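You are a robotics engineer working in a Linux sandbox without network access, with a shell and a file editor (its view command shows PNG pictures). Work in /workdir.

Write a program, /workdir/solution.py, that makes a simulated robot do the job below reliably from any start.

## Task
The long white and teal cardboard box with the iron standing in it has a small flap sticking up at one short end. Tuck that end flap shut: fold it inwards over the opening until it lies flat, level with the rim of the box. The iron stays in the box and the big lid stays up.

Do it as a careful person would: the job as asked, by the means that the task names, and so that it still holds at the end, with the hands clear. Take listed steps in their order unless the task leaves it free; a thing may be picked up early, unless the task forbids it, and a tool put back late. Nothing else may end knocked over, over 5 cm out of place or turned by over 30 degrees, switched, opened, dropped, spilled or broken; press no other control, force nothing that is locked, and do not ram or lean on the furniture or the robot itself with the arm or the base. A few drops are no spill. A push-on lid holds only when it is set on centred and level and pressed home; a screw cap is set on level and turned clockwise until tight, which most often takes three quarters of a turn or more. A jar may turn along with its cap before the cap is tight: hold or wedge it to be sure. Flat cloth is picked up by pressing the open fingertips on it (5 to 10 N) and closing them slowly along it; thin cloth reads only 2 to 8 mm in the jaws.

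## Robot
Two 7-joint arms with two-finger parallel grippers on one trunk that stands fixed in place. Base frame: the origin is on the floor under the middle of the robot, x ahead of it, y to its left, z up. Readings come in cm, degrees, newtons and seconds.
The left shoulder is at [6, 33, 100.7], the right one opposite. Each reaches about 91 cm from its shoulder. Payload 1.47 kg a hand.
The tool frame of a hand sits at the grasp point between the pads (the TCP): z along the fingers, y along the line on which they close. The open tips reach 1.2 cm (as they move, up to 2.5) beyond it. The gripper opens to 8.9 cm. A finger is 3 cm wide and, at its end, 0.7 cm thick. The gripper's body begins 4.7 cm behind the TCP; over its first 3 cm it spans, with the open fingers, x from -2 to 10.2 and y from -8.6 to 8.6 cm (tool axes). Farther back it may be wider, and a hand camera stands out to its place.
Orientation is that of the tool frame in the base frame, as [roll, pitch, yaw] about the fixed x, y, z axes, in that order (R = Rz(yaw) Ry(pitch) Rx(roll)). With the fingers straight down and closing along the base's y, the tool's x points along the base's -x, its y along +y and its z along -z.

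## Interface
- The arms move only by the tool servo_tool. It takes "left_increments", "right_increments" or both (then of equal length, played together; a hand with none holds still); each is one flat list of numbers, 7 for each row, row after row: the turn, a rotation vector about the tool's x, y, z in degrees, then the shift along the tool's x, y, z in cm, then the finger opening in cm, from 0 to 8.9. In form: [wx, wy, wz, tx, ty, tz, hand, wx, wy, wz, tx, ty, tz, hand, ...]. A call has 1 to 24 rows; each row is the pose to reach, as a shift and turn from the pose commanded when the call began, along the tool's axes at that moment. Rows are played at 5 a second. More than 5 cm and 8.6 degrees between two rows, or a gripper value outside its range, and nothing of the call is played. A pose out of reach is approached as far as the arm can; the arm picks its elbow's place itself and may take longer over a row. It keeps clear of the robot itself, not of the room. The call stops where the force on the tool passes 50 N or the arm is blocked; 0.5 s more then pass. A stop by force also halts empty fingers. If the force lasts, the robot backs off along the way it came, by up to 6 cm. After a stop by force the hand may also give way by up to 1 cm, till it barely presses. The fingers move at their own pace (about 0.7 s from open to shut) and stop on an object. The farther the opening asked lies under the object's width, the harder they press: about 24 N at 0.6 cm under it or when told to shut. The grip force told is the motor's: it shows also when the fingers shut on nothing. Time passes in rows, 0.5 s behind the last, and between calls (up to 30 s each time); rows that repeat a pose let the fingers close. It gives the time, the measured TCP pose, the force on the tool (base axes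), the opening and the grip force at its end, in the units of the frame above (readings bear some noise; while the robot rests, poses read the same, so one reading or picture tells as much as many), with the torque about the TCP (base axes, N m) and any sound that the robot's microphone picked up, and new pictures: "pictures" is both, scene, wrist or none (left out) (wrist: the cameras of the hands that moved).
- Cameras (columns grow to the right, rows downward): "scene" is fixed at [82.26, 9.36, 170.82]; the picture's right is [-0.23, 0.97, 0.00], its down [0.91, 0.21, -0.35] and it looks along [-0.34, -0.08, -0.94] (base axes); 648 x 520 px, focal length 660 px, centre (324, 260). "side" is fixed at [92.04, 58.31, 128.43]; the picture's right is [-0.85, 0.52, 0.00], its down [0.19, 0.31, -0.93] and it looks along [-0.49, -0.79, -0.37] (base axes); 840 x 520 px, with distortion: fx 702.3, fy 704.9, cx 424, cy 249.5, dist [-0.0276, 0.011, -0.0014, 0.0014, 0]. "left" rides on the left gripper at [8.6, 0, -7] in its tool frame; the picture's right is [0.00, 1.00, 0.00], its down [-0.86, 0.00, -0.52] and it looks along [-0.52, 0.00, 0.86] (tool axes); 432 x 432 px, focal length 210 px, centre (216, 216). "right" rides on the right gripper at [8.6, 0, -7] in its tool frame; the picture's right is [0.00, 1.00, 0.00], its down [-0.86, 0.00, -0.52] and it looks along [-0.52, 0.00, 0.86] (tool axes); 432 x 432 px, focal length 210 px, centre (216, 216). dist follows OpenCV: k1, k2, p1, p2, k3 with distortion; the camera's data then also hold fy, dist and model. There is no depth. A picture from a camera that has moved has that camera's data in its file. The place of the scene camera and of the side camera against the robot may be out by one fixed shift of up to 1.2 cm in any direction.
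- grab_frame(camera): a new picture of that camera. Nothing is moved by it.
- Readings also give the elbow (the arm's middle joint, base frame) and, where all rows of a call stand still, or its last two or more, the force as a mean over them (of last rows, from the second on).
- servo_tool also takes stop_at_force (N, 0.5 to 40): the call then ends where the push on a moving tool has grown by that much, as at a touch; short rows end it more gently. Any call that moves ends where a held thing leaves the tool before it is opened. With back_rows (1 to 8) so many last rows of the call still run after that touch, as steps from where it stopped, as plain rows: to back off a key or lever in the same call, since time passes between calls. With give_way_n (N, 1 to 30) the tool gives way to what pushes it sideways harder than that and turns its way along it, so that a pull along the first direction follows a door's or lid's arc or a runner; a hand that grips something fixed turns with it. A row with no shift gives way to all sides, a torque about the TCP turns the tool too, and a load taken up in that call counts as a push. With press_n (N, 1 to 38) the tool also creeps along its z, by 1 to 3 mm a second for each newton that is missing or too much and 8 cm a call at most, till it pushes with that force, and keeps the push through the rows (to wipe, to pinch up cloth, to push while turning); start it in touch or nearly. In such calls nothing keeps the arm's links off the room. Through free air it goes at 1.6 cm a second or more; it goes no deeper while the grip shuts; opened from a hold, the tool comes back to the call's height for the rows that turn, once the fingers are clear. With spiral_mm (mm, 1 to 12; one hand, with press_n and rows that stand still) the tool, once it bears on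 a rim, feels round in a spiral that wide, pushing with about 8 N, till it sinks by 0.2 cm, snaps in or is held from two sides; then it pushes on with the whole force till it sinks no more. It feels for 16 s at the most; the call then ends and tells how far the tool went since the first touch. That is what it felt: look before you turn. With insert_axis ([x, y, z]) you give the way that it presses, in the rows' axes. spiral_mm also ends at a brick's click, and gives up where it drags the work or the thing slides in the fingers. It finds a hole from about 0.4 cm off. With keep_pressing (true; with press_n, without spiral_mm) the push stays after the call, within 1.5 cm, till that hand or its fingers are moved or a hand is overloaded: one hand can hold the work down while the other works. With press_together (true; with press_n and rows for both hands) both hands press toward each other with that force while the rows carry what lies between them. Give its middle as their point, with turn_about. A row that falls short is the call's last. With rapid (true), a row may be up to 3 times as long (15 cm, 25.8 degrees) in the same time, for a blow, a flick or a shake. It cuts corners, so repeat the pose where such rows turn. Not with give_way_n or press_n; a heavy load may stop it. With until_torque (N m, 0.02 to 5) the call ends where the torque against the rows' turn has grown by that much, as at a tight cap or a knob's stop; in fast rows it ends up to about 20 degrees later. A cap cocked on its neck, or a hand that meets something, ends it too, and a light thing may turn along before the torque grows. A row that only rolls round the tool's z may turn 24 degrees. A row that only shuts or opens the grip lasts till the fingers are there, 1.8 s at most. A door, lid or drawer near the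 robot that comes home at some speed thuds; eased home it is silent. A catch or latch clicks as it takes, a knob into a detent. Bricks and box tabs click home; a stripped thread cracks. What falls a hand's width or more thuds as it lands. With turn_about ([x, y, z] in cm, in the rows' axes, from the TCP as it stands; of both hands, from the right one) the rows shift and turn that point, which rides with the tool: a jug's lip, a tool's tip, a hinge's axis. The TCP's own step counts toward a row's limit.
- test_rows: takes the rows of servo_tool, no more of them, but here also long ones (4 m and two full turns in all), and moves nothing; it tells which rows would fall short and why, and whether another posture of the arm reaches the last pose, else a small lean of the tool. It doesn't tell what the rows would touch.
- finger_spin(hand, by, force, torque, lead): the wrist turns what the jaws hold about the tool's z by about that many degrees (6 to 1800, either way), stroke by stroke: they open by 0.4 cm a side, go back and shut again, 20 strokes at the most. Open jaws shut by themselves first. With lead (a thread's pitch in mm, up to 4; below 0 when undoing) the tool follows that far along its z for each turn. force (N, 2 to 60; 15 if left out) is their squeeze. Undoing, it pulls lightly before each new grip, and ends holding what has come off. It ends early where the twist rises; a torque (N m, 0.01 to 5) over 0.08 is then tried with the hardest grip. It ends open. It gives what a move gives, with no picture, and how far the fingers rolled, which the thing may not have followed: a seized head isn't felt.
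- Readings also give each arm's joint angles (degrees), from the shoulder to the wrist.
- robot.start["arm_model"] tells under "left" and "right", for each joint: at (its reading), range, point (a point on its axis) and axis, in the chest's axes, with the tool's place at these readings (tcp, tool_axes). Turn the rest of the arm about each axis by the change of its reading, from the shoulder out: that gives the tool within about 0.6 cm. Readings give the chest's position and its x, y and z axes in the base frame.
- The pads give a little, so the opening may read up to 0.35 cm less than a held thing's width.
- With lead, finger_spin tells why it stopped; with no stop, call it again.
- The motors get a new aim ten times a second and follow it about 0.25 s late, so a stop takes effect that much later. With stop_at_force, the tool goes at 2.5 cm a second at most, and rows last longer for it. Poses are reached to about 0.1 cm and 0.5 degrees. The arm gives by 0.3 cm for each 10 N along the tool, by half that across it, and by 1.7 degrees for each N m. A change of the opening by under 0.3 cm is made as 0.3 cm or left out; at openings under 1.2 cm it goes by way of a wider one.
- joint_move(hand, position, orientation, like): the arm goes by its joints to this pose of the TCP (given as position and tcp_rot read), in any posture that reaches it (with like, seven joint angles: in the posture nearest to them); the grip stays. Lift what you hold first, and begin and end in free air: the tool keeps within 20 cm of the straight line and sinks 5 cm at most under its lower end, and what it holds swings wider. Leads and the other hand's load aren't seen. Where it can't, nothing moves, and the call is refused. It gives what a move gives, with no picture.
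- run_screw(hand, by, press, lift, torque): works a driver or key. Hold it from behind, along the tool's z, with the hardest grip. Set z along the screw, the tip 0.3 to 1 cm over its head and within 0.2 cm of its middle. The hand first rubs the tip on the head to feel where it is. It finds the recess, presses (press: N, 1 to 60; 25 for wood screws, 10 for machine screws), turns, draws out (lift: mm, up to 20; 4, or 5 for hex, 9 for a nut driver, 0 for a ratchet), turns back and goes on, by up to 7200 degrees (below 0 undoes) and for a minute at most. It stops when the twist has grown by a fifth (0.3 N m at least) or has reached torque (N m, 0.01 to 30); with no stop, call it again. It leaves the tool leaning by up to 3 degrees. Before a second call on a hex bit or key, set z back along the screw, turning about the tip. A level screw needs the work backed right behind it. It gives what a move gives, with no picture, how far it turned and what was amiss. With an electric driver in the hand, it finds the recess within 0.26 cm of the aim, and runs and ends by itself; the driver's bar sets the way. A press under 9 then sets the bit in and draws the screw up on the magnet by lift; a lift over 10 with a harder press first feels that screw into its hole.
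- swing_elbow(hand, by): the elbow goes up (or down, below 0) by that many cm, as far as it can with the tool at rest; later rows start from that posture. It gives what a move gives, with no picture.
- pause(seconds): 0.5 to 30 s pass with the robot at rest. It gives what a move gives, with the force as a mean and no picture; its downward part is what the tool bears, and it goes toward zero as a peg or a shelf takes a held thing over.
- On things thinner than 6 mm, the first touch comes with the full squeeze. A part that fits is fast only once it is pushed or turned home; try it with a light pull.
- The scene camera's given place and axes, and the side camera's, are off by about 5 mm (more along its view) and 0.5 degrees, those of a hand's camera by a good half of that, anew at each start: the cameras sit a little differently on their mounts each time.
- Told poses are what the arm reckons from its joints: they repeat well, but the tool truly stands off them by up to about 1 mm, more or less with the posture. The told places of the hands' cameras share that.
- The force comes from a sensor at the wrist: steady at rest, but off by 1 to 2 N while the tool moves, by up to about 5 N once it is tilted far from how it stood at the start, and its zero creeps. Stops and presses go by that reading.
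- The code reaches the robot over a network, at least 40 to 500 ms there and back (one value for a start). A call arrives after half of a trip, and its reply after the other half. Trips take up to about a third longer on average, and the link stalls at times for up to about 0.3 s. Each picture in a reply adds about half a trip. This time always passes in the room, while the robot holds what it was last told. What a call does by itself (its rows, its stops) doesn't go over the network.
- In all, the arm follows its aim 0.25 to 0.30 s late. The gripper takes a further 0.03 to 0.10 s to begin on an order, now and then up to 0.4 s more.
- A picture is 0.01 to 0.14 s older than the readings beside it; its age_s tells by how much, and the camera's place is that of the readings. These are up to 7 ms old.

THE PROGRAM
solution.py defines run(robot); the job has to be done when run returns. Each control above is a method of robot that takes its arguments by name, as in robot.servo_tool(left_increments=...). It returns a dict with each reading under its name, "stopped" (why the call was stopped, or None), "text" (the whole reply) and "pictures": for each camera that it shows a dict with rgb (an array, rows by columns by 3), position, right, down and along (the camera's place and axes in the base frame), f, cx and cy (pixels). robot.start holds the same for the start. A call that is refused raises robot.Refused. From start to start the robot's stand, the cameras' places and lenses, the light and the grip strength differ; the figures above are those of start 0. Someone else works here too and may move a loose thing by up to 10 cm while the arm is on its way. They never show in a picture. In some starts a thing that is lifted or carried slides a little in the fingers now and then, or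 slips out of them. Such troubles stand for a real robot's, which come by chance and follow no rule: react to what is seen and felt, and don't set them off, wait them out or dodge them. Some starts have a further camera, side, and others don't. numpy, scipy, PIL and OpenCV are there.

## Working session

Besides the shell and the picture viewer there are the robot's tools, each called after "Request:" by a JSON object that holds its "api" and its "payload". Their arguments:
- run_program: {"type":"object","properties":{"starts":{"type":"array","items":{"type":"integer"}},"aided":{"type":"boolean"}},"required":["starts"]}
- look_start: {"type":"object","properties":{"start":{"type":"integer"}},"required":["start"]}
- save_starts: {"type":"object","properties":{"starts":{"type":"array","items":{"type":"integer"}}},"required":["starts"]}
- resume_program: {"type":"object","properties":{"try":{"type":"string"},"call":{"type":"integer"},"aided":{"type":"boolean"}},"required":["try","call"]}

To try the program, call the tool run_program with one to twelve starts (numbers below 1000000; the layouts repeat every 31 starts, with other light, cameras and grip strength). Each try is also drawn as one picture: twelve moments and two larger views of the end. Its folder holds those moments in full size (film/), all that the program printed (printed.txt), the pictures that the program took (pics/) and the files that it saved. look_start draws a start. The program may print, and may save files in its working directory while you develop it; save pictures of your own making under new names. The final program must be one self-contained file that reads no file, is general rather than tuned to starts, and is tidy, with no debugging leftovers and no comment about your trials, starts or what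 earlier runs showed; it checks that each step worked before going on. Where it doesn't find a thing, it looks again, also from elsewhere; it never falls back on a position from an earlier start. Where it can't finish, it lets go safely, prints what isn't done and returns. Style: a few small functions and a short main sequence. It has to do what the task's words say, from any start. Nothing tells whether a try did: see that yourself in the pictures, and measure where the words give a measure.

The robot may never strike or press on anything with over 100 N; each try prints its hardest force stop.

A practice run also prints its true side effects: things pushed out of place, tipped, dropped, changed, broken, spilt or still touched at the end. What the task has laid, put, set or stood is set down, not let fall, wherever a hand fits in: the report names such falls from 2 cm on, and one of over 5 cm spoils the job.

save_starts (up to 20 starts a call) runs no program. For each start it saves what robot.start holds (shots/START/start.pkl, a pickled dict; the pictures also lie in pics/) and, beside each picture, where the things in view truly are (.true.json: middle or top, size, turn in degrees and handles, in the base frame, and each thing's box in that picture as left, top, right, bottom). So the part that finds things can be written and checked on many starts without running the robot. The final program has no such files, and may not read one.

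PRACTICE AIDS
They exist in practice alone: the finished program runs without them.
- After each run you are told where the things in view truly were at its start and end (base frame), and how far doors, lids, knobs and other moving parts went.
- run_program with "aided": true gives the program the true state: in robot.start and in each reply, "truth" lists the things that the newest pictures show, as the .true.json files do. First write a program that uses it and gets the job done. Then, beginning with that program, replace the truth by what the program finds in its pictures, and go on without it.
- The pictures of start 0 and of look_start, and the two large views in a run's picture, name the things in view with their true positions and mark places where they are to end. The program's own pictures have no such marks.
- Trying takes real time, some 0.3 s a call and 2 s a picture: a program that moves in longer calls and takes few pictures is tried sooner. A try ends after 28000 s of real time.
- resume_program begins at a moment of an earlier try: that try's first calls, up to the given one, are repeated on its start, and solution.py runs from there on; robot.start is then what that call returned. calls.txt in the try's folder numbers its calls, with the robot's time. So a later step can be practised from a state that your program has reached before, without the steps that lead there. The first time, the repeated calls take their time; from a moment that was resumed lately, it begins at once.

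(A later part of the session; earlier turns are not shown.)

View /workdir/dev/c1.png

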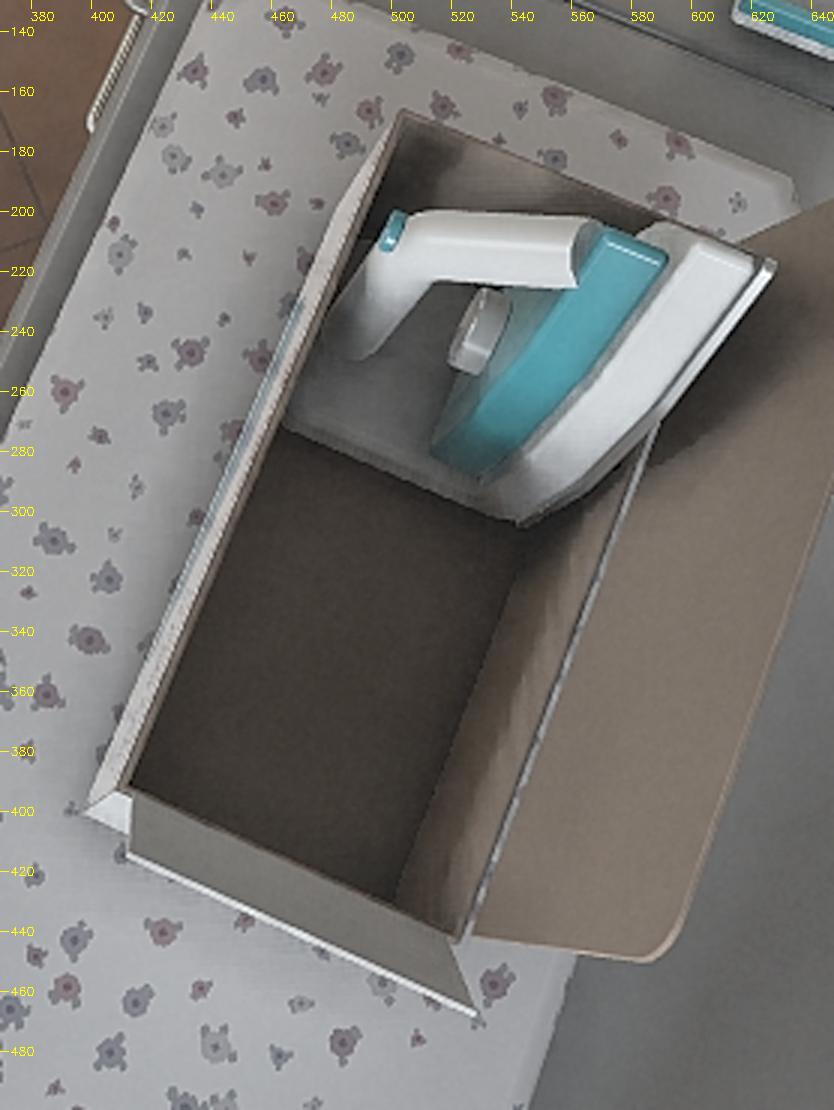

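View /workdir/dev/c2.png

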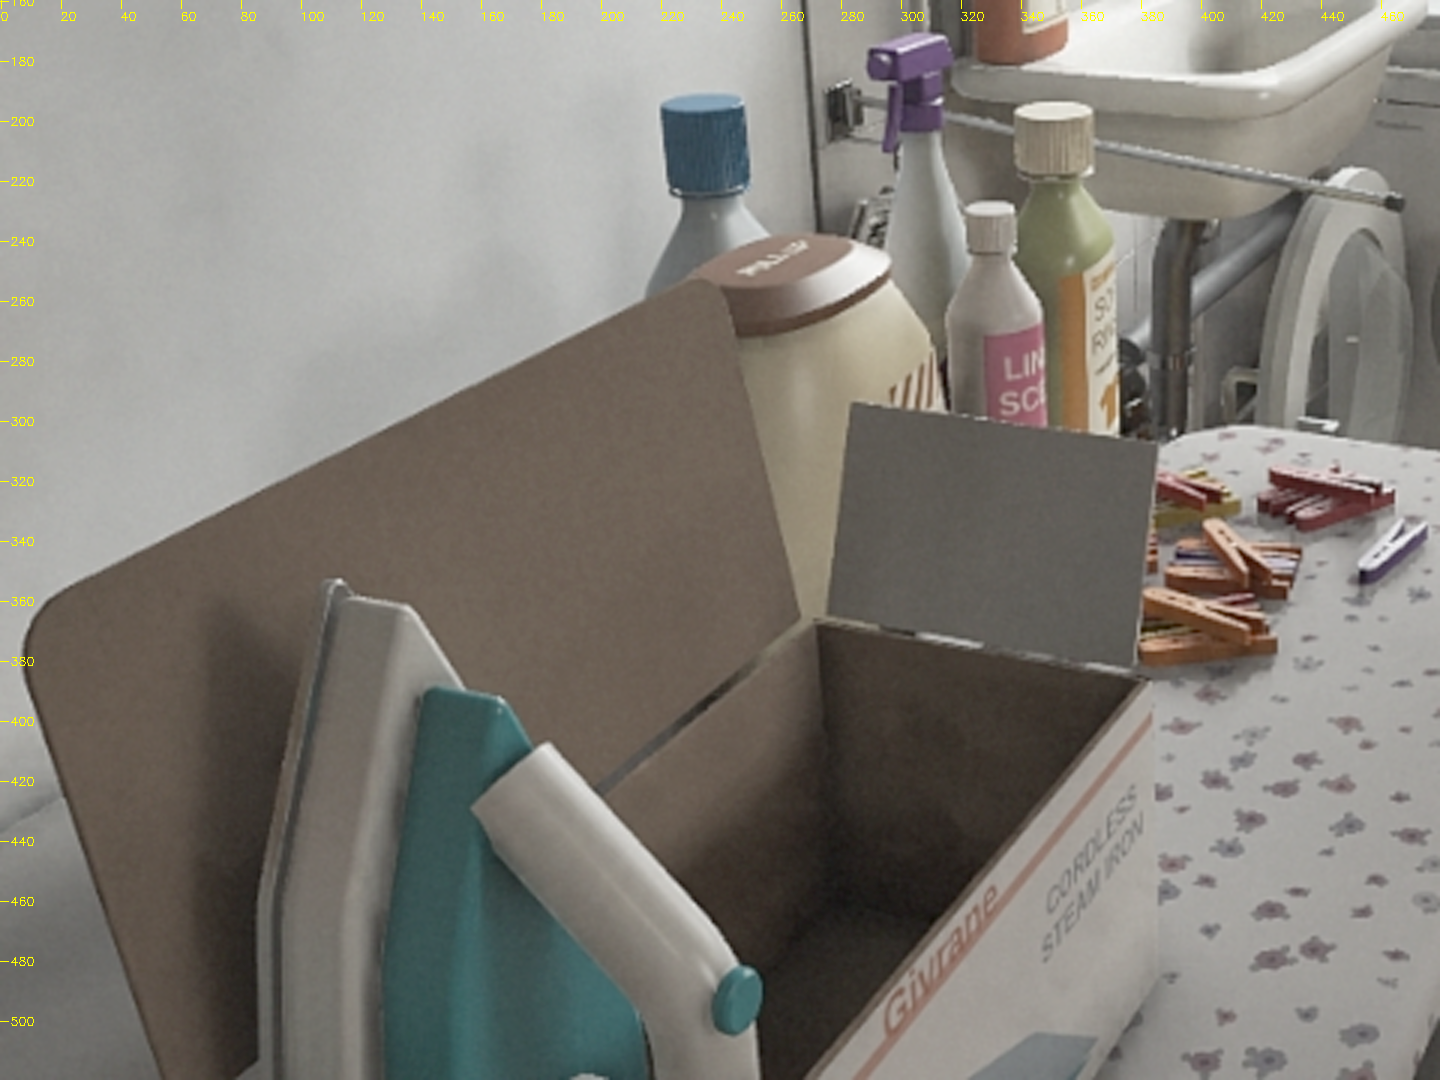

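View /workdir/dev/c3.png

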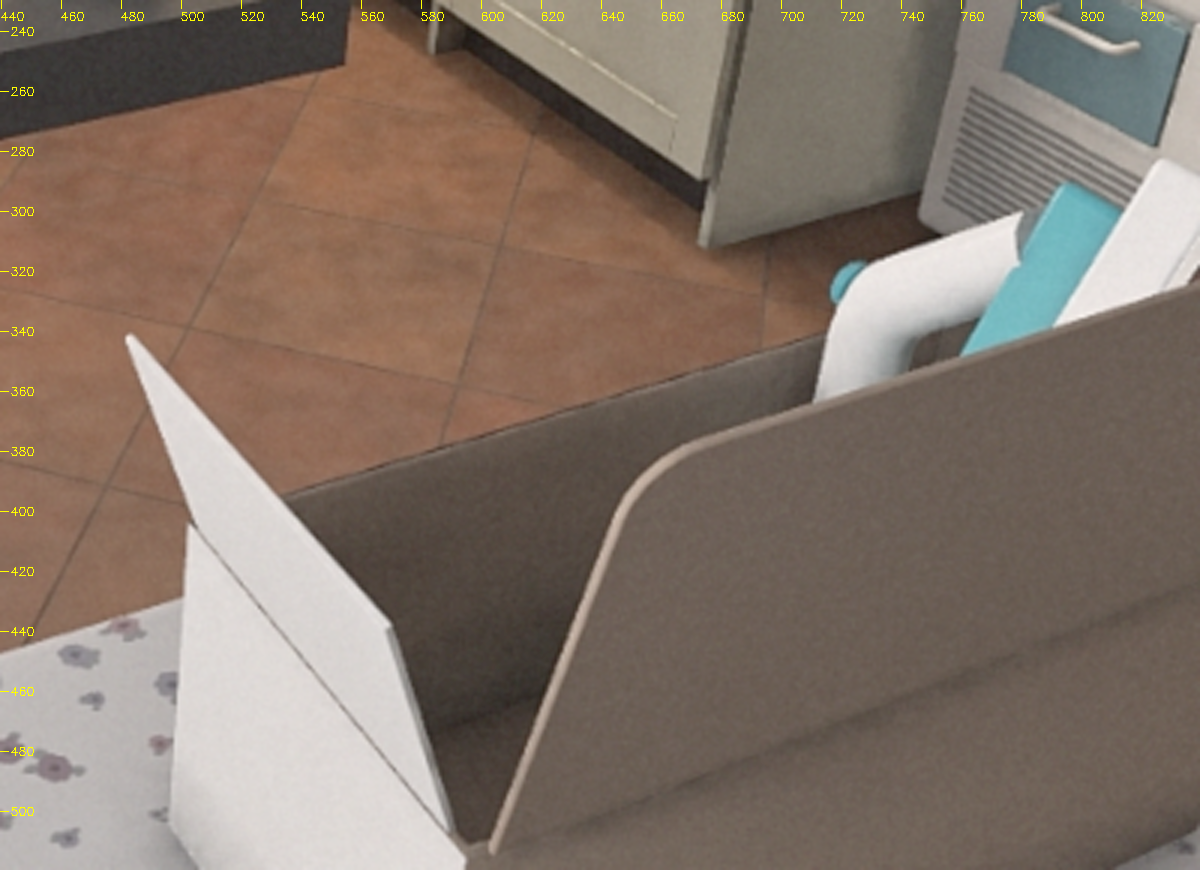

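```bash
cd /workdir; cat > dev/geo.py <<'E'
import pickle,cv2,numpy as np,json
def load(i): return pickle.load(open(f'/workdir/shots/{i}/start.pkl','rb'))
def truth(i):
    for c in ['left','right','scene','side']:
        try:
            t=json.load(open(f'/workdir/shots/{i}/pics/000_{c}.true.json'))['things']
            if t: return t[0]
        except FileNotFoundError: pass
def K(c): return np.array([[c['f'],0,c['cx']],[0,c.get('fy',c['f']),c['cy']],[0,0,1.]])
def Rm(c): return np.array([c['right'],c['down'],c['along']],float)
def ray(c,uv):
    p=cv2.undistortPoints(np.array([[uv]],float),K(c),np.array(c.get('dist',[0,0,0,0,0]),float))[0,0]
    d=Rm(c).T@np.array([p[0],p[1],1]); return np.array(c['position'],float),d/np.linalg.norm(d)
def hit(c,uv,ax,val):
    o,d=ray(c,uv); return o+d*(val-o[ax])/d[ax]
def proj(c,P):
    P=np.atleast_2d(P).astype(float); Q=(P-np.array(c['position']))@Rm(c).T
    return cv2.projectPoints(Q,np.zeros(3),np.zeros(3),K(c),np.array(c.get('dist',[0,0,0,0,0]),float))[0][:,0]
def tri(rs):
    A=np.zeros((3,3));b=np.zeros(3)
    for o,d in rs:
        M=np.eye(3)-np.outer(d,d);A+=M;b+=M@o
    p=np.linalg.solve(A,b); return p,[round(float(np.linalg.norm(np.cross(p-o,d))),2) for o,d in rs]
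E
cat > dev/t1.py <<'E'
from geo import *
np.set_printoptions(precision=1,suppress=True)
c5=load(5)['pictures']['scene']; c3=load(3)['pictures']['side']; c11=load(11)['pictures']['side']
def r(c,uv,i):
    o,d=ray(c,uv); return o-np.array(truth(i)['pivot']),d
f5=lambda x,y:(370+x/3-.5,130+y/3-.5); f3=lambda x,y:(x/3-.5,160+y/3-.5); f11=lambda x,y:(440+x/3-.5,230+y/3-.5)
print('flap near top',tri([r(c5,f5(127,856),5),r(c3,f3(1158,443),3),r(c11,f11(128,337),11)]))
print('flap far top',tri([r(c5,f5(477,1016),5),r(c3,f3(852,403),3),r(c11,f11(390,626),11)]))
print('flap near hinge',tri([r(c5,f5(132,793),5),r(c3,f3(1136,665),3),r(c11,f11(195,527),11)]))
print('flap far hinge',tri([r(c5,f5(452,945),5),r(c3,f3(826,614),3),r(c11,f11(452,833),11)]))
print('lid corner',tri([r(c5,f5(660,958),5),r(c3,f3(712,280),3),r(c11,f11(650,470),11)]))
print('iron tip',tri([r(c5,f5(770,262),5),r(c3,f3(338,580),3)]))
print('box near bottom',tri([r(c5,f5(85,808),5),r(c11,f11(170,828),11)]))
for p in [(400,110),(660,222),(122,790),(465,942)]: print(hit(c5,f5(*p),2,90.3)-truth(5)['pivot'])
s=load(0)['pictures']
print('broom1',tri([ray(s['scene'],(37,55)),ray(s['side'],(395,126))]))
print('broom2',tri([ray(s['scene'],(63,70)),ray(s['side'],(421,202))]))
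E
cd dev; python3 t1.py
```

```text
flap near top (array([-6.2, -3.5,  8.1]), [0.61, 0.47, 0.84])
flap far top (array([ 7.3, -3.4,  8. ]), [0.55, 0.51, 0.83])
flap near hinge (array([-6.4, -0.5, -0.1]), [0.77, 0.46, 0.97])
flap far hinge (array([ 7.4, -0.5, -0.2]), [0.7, 0.55, 0.92])
lid corner (array([10.7,  0.4, 14.1]), [0.36, 0.55, 0.75])
iron tip (array([ 7. , 25.7, 12.8]), [0.11, 0.11])
box near bottom (array([ -6.7,  -0.8, -12.8]), [0.68, 0.68])
[-6.3 31.9  0. ]
[ 5.7 31.7  0. ]
[-6.1 -0.2  0. ]
[ 8.5 -0.   0. ]
broom1 (array([ 40.8, -34.8, 106.3]), [0.53, 0.53])
broom2 (array([ 32.9, -40.4,  91.3]), [0.59, 0.59])
```

Request:
{"api": "save_starts", "payload": {"starts": [21,22,23,24,25,26,27,28,29,30]}}

```text
shots/21: start.pkl, pics/000_scene.true.json, pics/000_right.true.json, pics/000_left.true.json, pics/000_side.true.json
shots/22: start.pkl, pics/000_scene.true.json, pics/000_right.true.json, pics/000_left.true.json, pics/000_side.true.json
shots/23: start.pkl, pics/000_scene.true.json, pics/000_right.true.json, pics/000_left.true.json, pics/000_side.true.json
shots/24: start.pkl, pics/000_scene.true.json, pics/000_right.true.json, pics/000_left.true.json, pics/000_side.true.json
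shots/25: start.pkl, pics/000_scene.true.json, pics/000_right.true.json, pics/000_left.true.json, pics/000_side.true.json
shots/26: start.pkl, pics/000_scene.true.json, pics/000_right.true.json, pics/000_left.true.json, pics/000_side.true.json
shots/27: start.pkl, pics/000_scene.true.json, pics/000_right.true.json, pics/000_left.true.json, pics/000_side.true.json
shots/28: start.pkl, pics/000_scene.true.json, pics/000_right.true.json, pics/000_left.true.json, pics/000_side.true.json
shots/29: start.pkl, pics/000_scene.true.json, pics/000_right.true.json, pics/000_left.true.json, pics/000_side.true.json
shots/30: start.pkl, pics/000_scene.true.json, pics/000_right.true.json, pics/000_left.true.json, pics/000_side.true.json
```

```bash
cd /workdir/dev; python3 -c "
from geo import *
for i in range(31):
    s=load(i); t=truth(i); print(i,t['pivot'],t['now'],t['axis'],list(s['pictures'].keys()),s['left_position'],s['right_position'],s['right_tcp_rot'])
ims=[]
for i in range(12):
    d=load(i)['pictures']; im=np.vstack([d['left']['rgb'][200:400],d['right']['rgb'][200:400]]).copy(); cv2.putText(im,str(i),(5,25),0,1,(255,255,0),2); ims.append(im)
m=np.vstack([np.hstack(ims[r*4:r*4+4]) for r in range(3)])
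cv2.imwrite('m_wrist.png',m[...,::-1])
"
```

```text
0 [80.0, -1.4, 90.3] 110.0 [1.0, 0.0, 0.0] ['scene', 'right', 'left', 'side'] [36.03, 15.26, 111.53] [37.14, -12.34, 108.86] [-180.0, 0.0, 180.0]
1 [85.0, -6.4, 90.3] 110.0 [1.0, 0.0, 0.0] ['scene', 'right', 'left', 'side'] [37.98, 9.59, 114.39] [35.36, -16.91, 114.55] [180.0, 0.0, -180.0]
2 [85.0, -1.4, 90.3] 110.0 [1.0, 0.0, 0.0] ['scene', 'right', 'left', 'side'] [34.69, 18.15, 113.13] [36.42, -14.41, 116.55] [180.0, 0.0, -180.0]
3 [80.0, -1.4, 90.3] 110.0 [1.0, 0.0, 0.0] ['scene', 'right', 'left', 'side'] [36.15, 14.98, 117.54] [42.11, -19.19, 107.68] [-180.0, -0.1, 179.9]
4 [85.0, -6.4, 90.3] 110.0 [1.0, 0.0, 0.0] ['scene', 'right', 'left', 'side'] [36.28, 14.67, 114.43] [34.53, -18.39, 116.37] [179.9, 0.0, -179.9]
5 [85.0, -1.4, 90.3] 110.0 [1.0, 0.0, 0.0] ['scene', 'right', 'left', 'side'] [37.39, 11.74, 109.72] [36.42, -14.4, 118.35] [180.0, 0.0, -180.0]
6 [80.0, -1.4, 90.3] 110.0 [1.0, 0.0, 0.0] ['scene', 'right', 'left', 'side'] [36.43, 14.48, 113.91] [36.88, -13.2, 113.32] [-180.0, 0.0, -180.0]
7 [85.0, -6.4, 90.3] 110.0 [1.0, 0.0, 0.0] ['scene', 'right', 'left', 'side'] [35.65, 16.19, 110.85] [36.56, -14.07, 117.45] [-179.9, 0.0, 179.9]
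8 [85.0, -1.4, 90.3] 110.0 [1.0, 0.0, 0.0] ['scene', 'right', 'left', 'side'] [36.02, 15.45, 111.4] [35.2, -17.13, 111.57] [-180.0, 0.0, -180.0]
9 [80.0, -1.4, 90.3] 110.0 [1.0, 0.0, 0.0] ['scene', 'right', 'left', 'side'] [37.22, 12.34, 114.19] [34.48, -18.48, 113.24] [180.0, 0.0, -180.0]
10 [85.0, -6.4, 90.3] 110.0 [1.0, 0.0, 0.0] ['scene', 'right', 'left', 'side'] [36.5, 14.2, 111.7] [34.62, -18.31, 112.57] [180.0, 0.0, -180.0]
11 [85.0, -1.4, 90.3] 110.0 [1.0, 0.0, 0.0] ['scene', 'right', 'left', 'side'] [36.42, 14.36, 111.82] [41.0, -21.49, 109.9] [-180.0, 0.0, 179.9]
12 [80.0, -1.4, 90.3] 110.0 [1.0, 0.0, 0.0] ['scene', 'right', 'left', 'side'] [36.47, 14.22, 116.87] [35.02, -17.44, 111.98] [179.9, 0.0, 179.9]
13 [85.0, -6.4, 90.3] 110.0 [1.0, 0.0, 0.0] ['scene', 'right', 'left', 'side'] [36.72, 13.64, 111.85] [34.98, -17.44, 113.63] [179.9, 0.0, -180.0]
14 [85.0, -1.4, 90.3] 110.0 [1.0, 0.0, 0.0] ['scene', 'right', 'left', 'side'] [41.59, 20.33, 113.15] [34.78, -17.98, 116.68] [180.0, 0.0, 180.0]
15 [80.0, -1.4, 90.3] 110.0 [1.0, 0.0, 0.0] ['scene', 'right', 'left', 'side'] [36.2, 15.06, 110.17] [34.49, -18.53, 111.13] [180.0, 0.0, -180.0]
16 [85.0, -6.4, 90.3] 110.0 [1.0, 0.0, 0.0] ['scene', 'right', 'left', 'side'] [37.03, 12.69, 110.21] [33.96, -19.48, 116.41] [180.0, 0.0, -180.0]
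17 [85.0, -1.4, 90.3] 110.0 [1.0, 0.0, 0.0] ['scene', 'right', 'left', 'side'] [35.49, 16.49, 118.55] [36.32, -14.66, 112.98] [-180.0, 0.0, 180.0]
18 [80.0, -1.4, 90.3] 110.0 [1.0, 0.0, 0.0] ['scene', 'right', 'left', 'side'] [35.98, 15.54, 108.71] [37.39, -11.81, 117.45] [-179.9, 0.0, 179.9]
19 [85.0, -6.4, 90.3] 110.0 [1.0, 0.0, 0.0] ['scene', 'right', 'left', 'side'] [36.0, 15.51, 110.37] [33.39, -20.52, 112.66] [-180.0, 0.0, 180.0]
20 [85.0, -1.4, 90.3] 110.0 [1.0, 0.0, 0.0] ['scene', 'right', 'left', 'side'] [37.25, 12.07, 111.9] [34.5, -18.62, 113.05] [-179.7, 0.1, 180.0]
21 [80.0, -1.4, 90.3] 110.0 [1.0, 0.0, 0.0] ['scene', 'right', 'left', 'side'] [36.6, 13.82, 110.05] [34.91, -17.77, 117.94] [179.9, 0.0, 179.9]
22 [85.0, -6.4, 90.3] 110.0 [1.0, 0.0, 0.0] ['scene', 'right', 'left', 'side'] [37.8, 10.29, 111.99] [40.96, -21.5, 109.01] [-180.0, 0.0, 179.9]
23 [85.0, -1.4, 90.3] 110.0 [1.0, 0.0, 0.0] ['scene', 'right', 'left', 'side'] [37.0, 12.79, 115.83] [36.73, -13.67, 109.47] [-180.0, -0.1, 179.9]
24 [85.0, -6.4, 90.3] 110.0 [1.0, 0.0, 0.0] ['scene', 'right', 'left', 'side'] [36.85, 13.21, 112.27] [35.99, -15.43, 112.41] [-179.9, 0.0, -180.0]
25 [85.0, -1.4, 90.3] 110.0 [1.0, 0.0, 0.0] ['scene', 'right', 'left', 'side'] [35.88, 15.72, 110.5] [41.03, -21.41, 107.83] [180.0, 0.0, -180.0]
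26 [85.0, -1.4, 90.3] 110.0 [1.0, 0.0, 0.0] ['scene', 'right', 'left', 'side'] [34.34, 18.77, 116.19] [37.05, -12.73, 112.0] [-180.0, 0.0, 179.9]
27 [85.0, -1.4, 90.3] 110.0 [1.0, 0.0, 0.0] ['scene', 'right', 'left', 'side'] [36.44, 14.41, 109.13] [35.93, -15.74, 113.84] [179.9, 0.0, 179.9]
28 [85.0, -1.4, 90.3] 110.0 [1.0, 0.0, 0.0] ['scene', 'right', 'left', 'side'] [36.69, 13.7, 113.01] [35.81, -15.87, 115.93] [-180.0, 0.0, 180.0]
29 [85.0, -1.4, 90.3] 110.0 [1.0, 0.0, 0.0] ['scene', 'right', 'left', 'side'] [37.0, 12.8, 116.52] [37.31, -11.91, 117.41] [-180.0, 0.0, 180.0]
30 [85.0, -1.4, 90.3] 110.0 [1.0, 0.0, 0.0] ['scene', 'right', 'left', 'side'] [41.79, 19.92, 108.72] [34.93, -17.7, 114.0] [179.9, -0.2, -179.9]
```

View /workdir/dev/m_wrist.png

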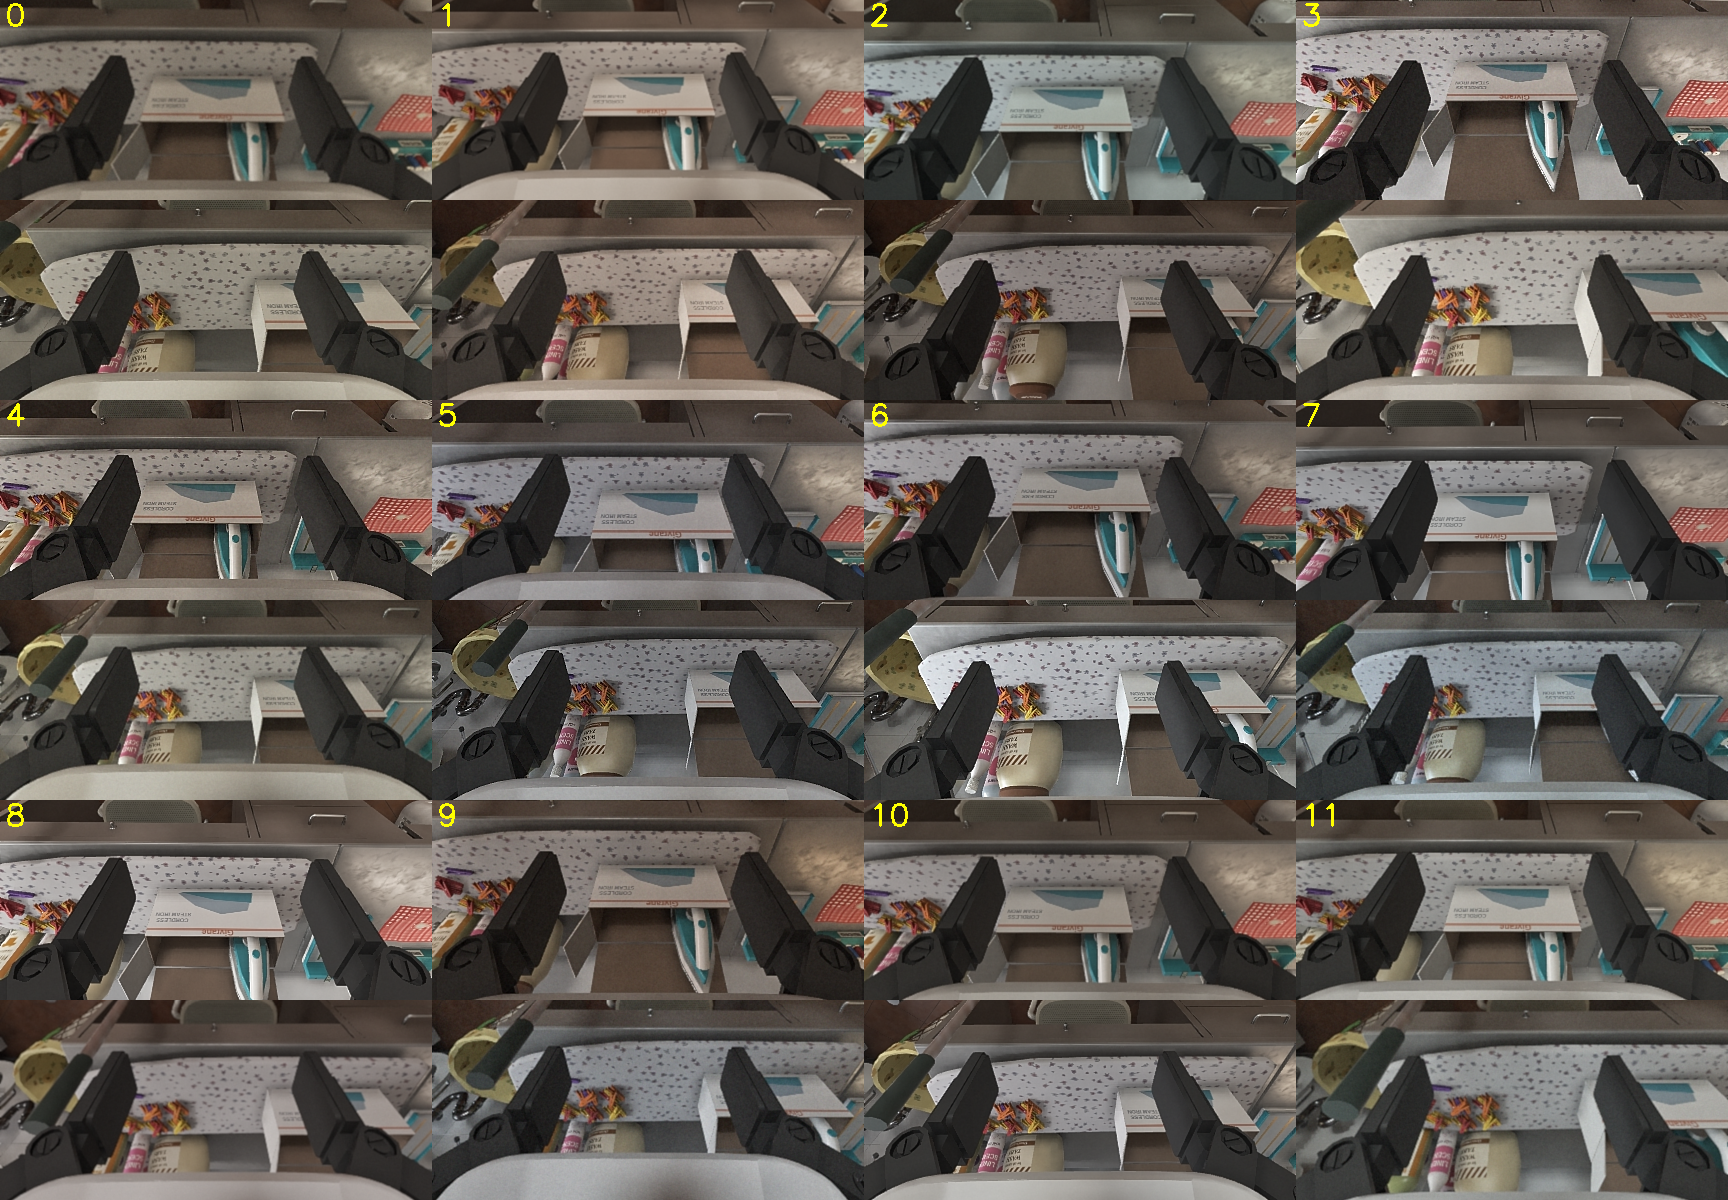

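```bash
cd /workdir; cat > dev/common.py <<'E'
import numpy as np, pickle
from scipy.spatial.transform import Rotation as Rot
np.set_printoptions(precision=2,suppress=True)
def tool(pitch,yaw,roll=180):
    return (Rot.from_euler('z',yaw,degrees=True)*Rot.from_euler('y',-(90-pitch),degrees=True)*Rot.from_euler('xyz',[180,0,180],degrees=True)*Rot.from_euler('z',roll,degrees=True))
class Arm:
    def __init__(s,robot,hand='right'):
        s.robot=robot;s.hand=hand;s.last=robot.start
    @property
    def p(s): return np.array(s.last[s.hand+'_position'])
    @property
    def R(s): return Rot.from_euler('xyz',s.last[s.hand+'_tcp_rot'],degrees=True)
    def follow(s,poses,step=3.,turn=8.,grip=0.,pictures='none',**kw):
        way=[];p,R=s.p,s.R
        for q,Q in poses:
            rv=(R.inv()*Q).as_rotvec()
            n=int(max(1,np.ceil(np.linalg.norm(q-p)/step),np.ceil(np.degrees(np.linalg.norm(rv))/turn)))
            way+=[(p+(q-p)*k/n,R*Rot.from_rotvec(rv*k/n)) for k in range(1,n+1)]
            p,R=q,Q
        for i in range(0,len(way),24):
            p,R=s.p,s.R;rows=[]
            for q,Q in way[i:i+24]:
                rows+=[*(R.inv()*Q).as_rotvec(degrees=True),*R.inv().apply(q-p),grip]
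            s.last=s.robot.servo_tool(**{s.hand+'_increments':[float(x) for x in rows]},pictures=pictures if i+24>=len(way) else 'none',**kw)
            if s.last['stopped']: break
        L=s.last;h=s.hand
        print('t',L['clock'],'p',s.p,'err',s.p-way[-1][0],'F',L[h+'_contact_force'],'q',L[h+'_joint angles'],'el',L[h+'_elbow'],'stop',L['stopped'],[t.get('now') for t in L.get('truth',[])] if pictures!='none' else '')
        return s.last
E
cat dev/common.py > solution.py; cat >> solution.py <<'E'
def run(robot):
    print(robot.start['truth'])
    t=[t for t in robot.start['truth'] if 'pivot' in t][0]
    H=np.array(t['pivot']); a=Arm(robot); shots=[]
    def snap(name):
        r=a.last; shots.append((name,r['pictures'],r.get('truth'),a.p,a.R.as_matrix()))
    a.follow([(np.array([48,-12,120.]),tool(75,10,20)),(np.array([58,-12,120.]),tool(50,20,100)),(np.array([62,-12,120.]),tool(40,20))],pictures='wrist');snap('A')
    a.follow([(np.array([66,5,120.]),tool(40,20))],pictures='wrist');snap('B')
    a.follow([(H+[-9,8,20],tool(40,25))],pictures='wrist');snap('C')
    a.follow([(H+[-9,-12,20],tool(40,25))],pictures='wrist');snap('D')
    R=tool(40,30); tip=R.apply([-1.0,0,2.0])
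    def at(th,r=6.5): return (H+[-2,r*np.cos(np.radians(th)),r*np.sin(np.radians(th))]-tip,R)
    a.follow([(at(140)[0]+[0,-2,8],R),at(140)],pictures='both');snap('E')
    prev=140
    for th in [110,80,50,25,15]:
        a.follow([at(x) for x in np.linspace(prev,th,4)[1:]],pictures='wrist',stop_at_force=12);prev=th;snap('f%d'%th)
    a.follow([(a.p+[0,0,4],R)],pictures='wrist');snap('up')
    a.follow([at(15)],pictures='wrist')
    for k in range(10):
        r=a.follow([(a.p+[0,0,-0.3],R)],pictures='wrist',stop_at_force=5)
        print(r['text'][-600:] if k==0 else '')
        if r['stopped'] or r['right_contact_force'][2]>5: break
    print(r['text'])
    snap('down')
    a.follow([(a.p+[0,0,4],R)],pictures='both');snap('up2')
    robot.pause(seconds=5)
    a.follow([(H+[-9,0,20],tool(40,25))],pictures='both');snap('end')
    pickle.dump(shots,open('views.pkl','wb'))
E
```

```text
(no output)
```

Request:
{"api": "run_program", "payload": {"starts": [2], "aided": true}}

```text
start 2: the program ran to its end; ended at 43 s after 20 calls; force stops 0; side effects: none; picture: runs/005_start2/film.png
truly, at the start (base frame, cm): iron box flap middle [85.0, -3.0, 94.5], turned to 110.0 degrees (shut 0.0, open 150.0)
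truly, at the end (base frame, cm): iron box flap middle [85.0, 3.1, 90.4], turned to -0.0 degrees (shut 0.0, open 150.0); iron box lid middle [94.1, 15.0, 97.7], turned to 100.1 degrees (shut 0.0, open 110.0); iron box middle [85.0, 15.0, 83.3], turned -90.0 degrees; iron dial middle [84.8, 24.4, 86.7], turned to 180.0 degrees (shut 0.0, open 180.0); ironing board middle [84.4, -8.6, 74.3], turned -90.0 degrees; cordless iron middle [84.9, 24.4, 90.4], turned 19.0 degrees; clothes peg jaw middle [85.4, -27.4, 77.1], turned to -0.0 degrees (shut 0.0, open 18.0); clothes peg middle [85.7, -28.2, 77.1], turned 35.0 degrees; clothes peg jaw middle [86.8, -29.0, 78.1], turned to -0.0 degrees (shut 0.0, open 18.0); clothes peg middle [86.4, -29.8, 78.1], turned -13.0 degrees; clothes peg middle [86.2, -28.9, 77.1], turned -145.0 degrees; clothes peg jaw middle [86.5, -29.8, 77.1], turned to -0.0 degrees (shut 0.0, open 18.0)
truly, parts that move: iron box flap turns from 0 (shut) to 150 (open) degrees: 110 at the start, -0 to 110 on the way, -0 at the end; iron box lid turns from 0 (shut) to 110 (open) degrees: 100 at the start, 100 to 100.1 on the way, 100.1 at the end; iron dial turns from 0 (shut) to 180 (open) degrees: 180 at the start, 180 to 180 on the way, 180 at the end; clothes peg jaw turns from 0 (shut) to 18 (open) degrees: -0 at the start, -0 to -0 on the way, -0 at the end; clothes peg jaw turns from 0 (shut) to 18 (open) degrees: -0 at the start, -0 to -0 on the way, -0 at the end; clothes peg jaw turns from 0 (shut) to 18 (open) degrees: -0 at the start, -0 to -0 on the way, -0 at the end; clothes peg jaw turns from 0 (shut) to 18 (open) degrees: -0 at the start, -0 to -0 on the way, -0 at the end; clothes peg jaw turns from 0 (shut) to 18 (open) degrees: -0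 at the start, -0 to -0 on the way, -0 at the end
36.0]
left_elbow: [3.69, 45.27, 127.69]
right_position: [82.26, 4.48, 93.72]
right_tcp_rot: [179.8, -50.0, 30.0]
right_contact_force: [-0.6, -0.6, -0.1]
right_wrist_torque: [0.07, -0.07, 0.01]
right_width: 0.0
right_grip_force: 18.6
right_joint angles: [24.7, 56.1, 2.6, 61.3, 6.3, 12.8, -10.3]
right_elbow: [30.71, -21.4, 112.69]
right joints allow a turn about the tool's z of: [210.0, -200.0]
chest position: [-0.01, -0.01, 100.7]
chest axes: [[1.0, 0.0, 0.0], [0.0, 1.0, 0.0], [0.0, 0.0, 1.0]]
t 31.0 p [82.27  4.49 93.41] err [ 0.01  0.01 -0.01] F [-0.4, -0.7, -0.1] q [23.8, 56.4, 4.0, 61.5, 6.6, 12.3, -11.5] el [30.81, -21.6, 112.6] stop None [1.6, None, 100.0, 180.0, None, None, -0.0, None, -0.0, -0.0, None, 0.0, None, None, -0.0, -0.0]

t 32.7 p [82.29  4.46 93.2 ] err [ 0.02 -0.03  0.09] F [-0.8, -0.6, 2.8] q [24.6, 56.5, 2.7, 61.5, 6.3, 12.1, -10.4] el [30.71, -21.38, 112.5] stop None [-0.0, None, 100.1, 180.0, None, None, -0.0, None, -0.0, -0.0, None, 0.0, None, None, -0.0, -0.0]

t 33.6 p [82.28  4.46 93.19] err [-0.01  0.    0.29] F [-1.9, -1.3, 5.2] q [24.6, 56.5, 2.8, 61.6, 6.3, 11.8, -10.5] el [30.71, -21.38, 112.5] stop None [-0.0, None, 100.1, 180.0, None, None, -0.0, None, -0.0, -0.0, None, 0.0, None, None, -0.0, -0.0]

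clock: 33.6
left_position: [34.67, 18.14, 113.14]
left_tcp_rot: [180.0, 0.0, 180.0]
left_contact_force: [0.0, 0.1, -0.3]
left_wrist_torque: [-0.01, 0.0, 0.01]
left_width: 8.88
left_grip_force: 0.0
left_joint angles: [68.4, -33.6, -27.3, 116.0, -14.7, 94.4, -136.0]
left_elbow: [3.69, 45.27, 127.69]
right_position: [82.28, 4.46, 93.19]
right_tcp_rot: [179.8, -50.3, 30.0]
right_contact_force: [-1.9, -1.3, 5.2]
right_wrist_torque: [0.08, -0.04, 0.05]
right_width: 0.0
right_grip_force: 17.5
right_joint angles: [24.6, 56.5, 2.8, 61.6, 6.3, 11.8, -10.5]
right_elbow: [30.71, -21.38, 112.5]
right joints allow a turn about the tool's z of: [210.0, -200.0]
chest position: [-0.03, -0.01, 100.7]
chest axes: [[1.0, 0.0, 0.0002], [0.0, 1.0, 0.0], [-0.0002, 0.0, 1.0]]
t 35.5 p [82.33  4.51 96.84] err [ 0.05  0.05 -0.35] F [-0.5, -0.8, -0.4] q [24.4, 54.3, 2.9, 59.0, 6.1, 17.4, -10.3] el [30.28, -21.69, 113.5] stop None [-0.0, 100.1, None, 180.0, None, None, -0.0, None, -0.0, -0.0, None, None, None, -0.0, -0.0, -0.0]
t 43.1 p [ 75.94  -1.34 110.32] err [-0.06  0.06  0.02] F [-0.6, -0.6, 0.1] q [28.6, 27.4, -5.3, 81.8, 6.6, 21.1, -5.0] el [22.1, -24.69, 124.29] stop None [-0.0, 100.1, None, 180.0, None, None, -0.0, None, -0.0, None, None, -0.0]
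```

```bash
cd /workdir/runs/005_start2; ls . pics film; grep '^t ' printed.txt | cut -c1-230; head -c 3000 printed.txt; cat calls.txt | cut -c1-200
```

```text
.:
calls.txt
film
film.png
pics
printed.txt
solution.py
views.pkl

film:
00_0s.png
01_5s.png
02_12s.png
03_12s.png
04_18s.png
05_24s.png
06_29s.png
07_35s.png
08_41s.png
09_41s.png
10_43s.png
11_43s.png

pics:
000_left.json
000_left.png
000_right.json
000_right.png
000_scene.json
000_scene.png
000_side.json
000_side.png
003_right.json
003_right.png
004_right.json
004_right.png
005_right.json
005_right.png
007_right.json
007_right.png
008_right.json
008_right.png
008_scene.json
008_scene.png
009_right.json
009_right.png
010_right.json
010_right.png
011_right.json
011_right.png
013_right.json
013_right.png
014_right.json
014_right.png
015_right.json
015_right.png
016_right.json
016_right.png
018_right.json
018_right.png
019_right.json
019_right.png
020_right.json
020_right.png
021_right.json
021_right.png
022_right.json
022_right.png
022_scene.json
022_scene.png
025_right.json
025_right.png
025_scene.json
025_scene.png
t 6.5 p [ 61.99 -11.94 120.01] err [-0.01  0.06  0.01] F [-0.6, -0.8, -0.1] q [34.3, -8.6, -12.8, 111.6, -6.0, 26.9, 5.0] el [7.2, -33.61, 130.38] stop None [110.0]
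t 9.3 p [ 66.07   4.87 120.04] err [ 0.07 -0.13  0.04] F [-0.7, -0.5, -0.1] q [42.6, 15.1, -9.7, 83.1, -15.3, 34.2, 23.2] el [15.9, -25.11, 127.58] stop None [110.0, 100.0, 180.0, None, None]
t 11.8 p [ 75.96   6.73 110.36] err [-0.04  0.13  0.06] F [-0.3, -1.0, 0.0] q [32.2, 36.4, -3.1, 67.6, -5.2, 26.2, 9.1] el [24.4, -21.8, 121.2] stop None [110.0, 100.0, 180.0, None, None, None]
t 14.7 p [ 76.04 -13.24 110.24] err [ 0.04  0.16 -0.06] F [-0.6, -0.6, -0.2] q [4.7, 19.5, 12.1, 93.4, 13.5, 18.5, -21.6] el [20.49, -30.71, 126.6] stop None [110.0, 100.0, None, -0.0, -0.0, None, None, None, -0.0, -0.0, None, -0.
t 17.6 p [82.18 -6.96 96.45] err [-0.05 -0.14 -0.08] F [-0.5, -0.6, -0.2] q [8.3, 43.8, 14.5, 78.8, 11.3, 9.6, -26.0] el [29.5, -28.3, 118.3] stop None [110.0, None, 100.0, None, -0.0, None, -0.0, None, None, -0.0, -0.0, None, -0.
t 19.8 p [82.24 -4.13 98.52] err [ 0.01 -0.06  0.06] F [-0.6, -0.7, -0.3] q [13.3, 44.1, 10.4, 74.3, 9.9, 13.0, -21.1] el [29.33, -26.49, 118.12] stop None [94.2, 100.0, None, None, 180.0, None, -0.0, None, -0.0, None, None, -0.0,
t 21.8 p [82.28 -0.72 98.72] err [ 0.05 -0.   -0.03] F [-0.4, -0.9, -0.2] q [17.5, 47.0, 7.8, 69.0, 8.7, 14.9, -17.4] el [29.62, -24.8, 116.91] stop None [70.2, 100.0, None, None, 180.0, None, -0.0, None, -0.0, -0.0, None, None, -
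t 23.9 p [82.16  2.42 97.37] err [-0.07  0.09  0.04] F [-0.6, -0.7, -0.2] q [22.5, 50.7, 3.7, 64.6, 7.1, 15.2, -12.4] el [29.91, -22.7, 115.21] stop None [41.2, 100.0, None, None, 180.0, None, -0.0, None, -0.0, -0.0, None, None, N
t 25.7 p [82.24  4.02 95.09] err [ 0.01 -0.03 -0.01] F [-0.7, -0.4, -0.1] q [24.3, 54.5, 2.6, 61.8, 6.7, 14.0, -10.8] el [30.4, -21.7, 113.52] stop None [16.7, 100.0, None, 180.0, None, None, -0.0, None, -0.0, -0.0, None, None, No
t 27.0 p [82.3   4.43 93.95] err [ 0.07 -0.   -0.08] F [-0.4, -0.7, -0.2] q [24.0, 55.9, 3.7, 61.2, 6.9, 13.2, -11.6] el [30.72, -21.59, 112.8] stop None [6.3, 100.0, None, 180.0, None, None, -0.0, None, -0.0, -0.0, None, None, 0.
t 28.1 p [82.23  4.37 98.05] err [-0.07 -0.06  0.1 ] F [-0.5, -0.7, -0.8] q [24.9, 53.0, 1.8, 59.4, 6.2, 18.0, -9.6] el [30.01, -21.61, 114.08] stop None [6.3, 100.0, None, 180.0, None, None, -0.0, None, -0.0, -0.0, None, None, No
t 29.2 p [82.27  4.44 94.02] err [ 0.04  0.01 -0.01] F [-0.5, -0.5, 0.2] q [24.7, 55.8, 2.5, 61.3, 6.3, 13.1, -10.2] el [30.61, -21.4, 112.79] stop None [6.1, 100.0, None, 180.0, None, None, -0.0, None, -0.0, -0.0, None, None, 0.0
t 30.1 p [82.26  4.48 93.72] err [-0.01  0.04  0.  ] F [-0.6, -0.6, -0.1] q [24.7, 56.1, 2.6, 61.3, 6.3, 12.8, -10.3] el [30.71, -21.4, 112.69] stop None [4.1, None, 100.0, 180.0, None, None, -0.0, None, -0.0, -0.0, None, None, 0.
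t 31.0 p [82.27  4.49 93.41] err [ 0.01  0.01 -0.01] F [-0.4, -0.7, -0.1] q [23.8, 56.4, 4.0, 61.5, 6.6, 12.3, -11.5] el [30.81, -21.6, 112.6] stop None [1.6, None, 100.0, 180.0, None, None, -0.0, None, -0.0, -0.0, None, 0.0, None
t 32.7 p [82.29  4.46 93.2 ] err [ 0.02 -0.03  0.09] F [-0.8, -0.6, 2.8] q [24.6, 56.5, 2.7, 61.5, 6.3, 12.1, -10.4] el [30.71, -21.38, 112.5] stop None [-0.0, None, 100.1, 180.0, None, None, -0.0, None, -0.0, -0.0, None, 0.0, Non
t 33.6 p [82.28  4.46 93.19] err [-0.01  0.    0.29] F [-1.9, -1.3, 5.2] q [24.6, 56.5, 2.8, 61.6, 6.3, 11.8, -10.5] el [30.71, -21.38, 112.5] stop None [-0.0, None, 100.1, 180.0, None, None, -0.0, None, -0.0, -0.0, None, 0.0, Non
t 35.5 p [82.33  4.51 96.84] err [ 0.05  0.05 -0.35] F [-0.5, -0.8, -0.4] q [24.4, 54.3, 2.9, 59.0, 6.1, 17.4, -10.3] el [30.28, -21.69, 113.5] stop None [-0.0, 100.1, None, 180.0, None, None, -0.0, None, -0.0, -0.0, None, None, N
t 43.1 p [ 75.94  -1.34 110.32] err [-0.06  0.06  0.02] F [-0.6, -0.6, 0.1] q [28.6, 27.4, -5.3, 81.8, 6.6, 21.1, -5.0] el [22.1, -24.69, 124.29] stop None [-0.0, 100.1, None, 180.0, None, None, -0.0, None, -0.0, None, None, -0.0]
[{'name': 'iron box flap', 'centre': [85.0, -3.0, 94.5], 'moves': 'turns', 'axis': [1.0, 0.0, 0.0], 'pivot': [85.0, -1.4, 90.3], 'now': 110.0, 'shut_open': [0.0, 150.0]}]
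t 6.5 p [ 61.99 -11.94 120.01] err [-0.01  0.06  0.01] F [-0.6, -0.8, -0.1] q [34.3, -8.6, -12.8, 111.6, -6.0, 26.9, 5.0] el [7.2, -33.61, 130.38] stop None [110.0]
t 9.3 p [ 66.07   4.87 120.04] err [ 0.07 -0.13  0.04] F [-0.7, -0.5, -0.1] q [42.6, 15.1, -9.7, 83.1, -15.3, 34.2, 23.2] el [15.9, -25.11, 127.58] stop None [110.0, 100.0, 180.0, None, None]
t 11.8 p [ 75.96   6.73 110.36] err [-0.04  0.13  0.06] F [-0.3, -1.0, 0.0] q [32.2, 36.4, -3.1, 67.6, -5.2, 26.2, 9.1] el [24.4, -21.8, 121.2] stop None [110.0, 100.0, 180.0, None, None, None]
t 14.7 p [ 76.04 -13.24 110.24] err [ 0.04  0.16 -0.06] F [-0.6, -0.6, -0.2] q [4.7, 19.5, 12.1, 93.4, 13.5, 18.5, -21.6] el [20.49, -30.71, 126.6] stop None [110.0, 100.0, None, -0.0, -0.0, None, None, None, -0.0, -0.0, None, -0.0, -0.0, None, None, None]
t 17.6 p [82.18 -6.96 96.45] err [-0.05 -0.14 -0.08] F [-0.5, -0.6, -0.2] q [8.3, 43.8, 14.5, 78.8, 11.3, 9.6, -26.0] el [29.5, -28.3, 118.3] stop None [110.0, None, 100.0, None, -0.0, None, -0.0, None, None, -0.0, -0.0, None, -0.0, -0.0, None, None]
t 19.8 p [82.24 -4.13 98.52] err [ 0.01 -0.06  0.06] F [-0.6, -0.7, -0.3] q [13.3, 44.1, 10.4, 74.3, 9.9, 13.0, -21.1] el [29.33, -26.49, 118.12] stop None [94.2, 100.0, None, None, 180.0, None, -0.0, None, -0.0, None, None, -0.0, -0.0, None, -0.0, -0.0]
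t 21.8 p [82.28 -0.72 98.72] err [ 0.05 -0.   -0.03] F [-0.4, -0.9, -0.2] q [17.5, 47.0, 7.8, 69.0, 8.7, 14.9, -17.4] el [29.62, -24.8, 116.91] stop None [70.2, 100.0, None, None, 180.0, None, -0.0, None, -0.0, -0.0, None, None, -0.0, None, -0.0, -0.0]
t 23.9 p [82.16  2.42 97.37] err [-0.07  0.09  0.04] F [-0.6, -0.7, -0.2] q [22.5, 50.7, 3.7, 64.6, 7.1, 15.2, -12.4] el [29.91, -22.7, 115.21] stop None [41.2, 100.0, None, None, 180.0, None, -0.0, None, -0.0, -0.0, None, None, None, -0.0, -0.0, -0.0]
t 25.7 p [82.24  4.02 95.09] err [ 0.01 -0.03 -0.01] F [-0.7, -0.4, -0.1] q [24.3, 54.5, 2.6, 61.8, 6.7, 14.0, -10.8] el [30.4, -21.7, 113.52] stop None [16.7, 100.0, None, 180.0, None, None, -0.0, None, -0.0, -0.0, None, None, None, -0.0, 0.0, -0.0]
t 27.0 p [82.3   4.43 93.95] err [ 0.07 -0.   -0.08] F [-0.4, -0.7, -0.2] q [24.0, 55.9, 3.7, 61.2, 6.9, 13.2, -11.6] el [30.72, -21.59, 112.8] stop None [6.3, 100.0, None, 180.0, None, None, -0.0, None, -0.0, -0.0, None, None, 0.0, None, -0.0, -0.0]
t 28.1 p [82.23  4.37 98.05] err [-0.07 -0.06  0.1 ] F [-0.5, -0.7, -0.8] q [24.9, 53.0, 1.8, 59.4, 6.2, 18.0, -9.6] el [30.01, -21.61, 114.08] stop None [6.3, 100.0, None, 180.0, None, None, -0.0, None, -0.0, -0.0, None, None, None, -0.0, -0.0, -0.0]
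t 29.2 p [82.27  4.44 94.02] err [ 0.04  0.01 -0.01] F [-0.5, -0.5, 0.2] q [24.7, 55.8, 2.5, 61.3, 6.3, 13.1, -10.2] el [30.61, -21.4, 112.79] stop None [6.1, 100.0, None, 180.0, None, None, -0.0, None, -0.0, -0.0, None, None, 0.0, None, -0.0, -0.0]
t 30.1 5.5 s servo_tool
2 6.5 s servo_tool
3 9.3 s servo_tool
4 11.8 s servo_tool
5 14.7 s servo_tool
6 17.6 s servo_tool
7 19.8 s servo_tool
8 21.8 s servo_tool
9 23.9 s servo_tool
10 25.7 s servo_tool
11 27.0 s servo_tool
12 28.1 s servo_tool
13 29.2 s servo_tool
14 30.1 s servo_tool
15 31.0 s servo_tool
16 32.7 s servo_tool
17 33.6 s servo_tool
18 35.5 s servo_tool
19 41.1 s pause
20 43.1 s servo_tool
```

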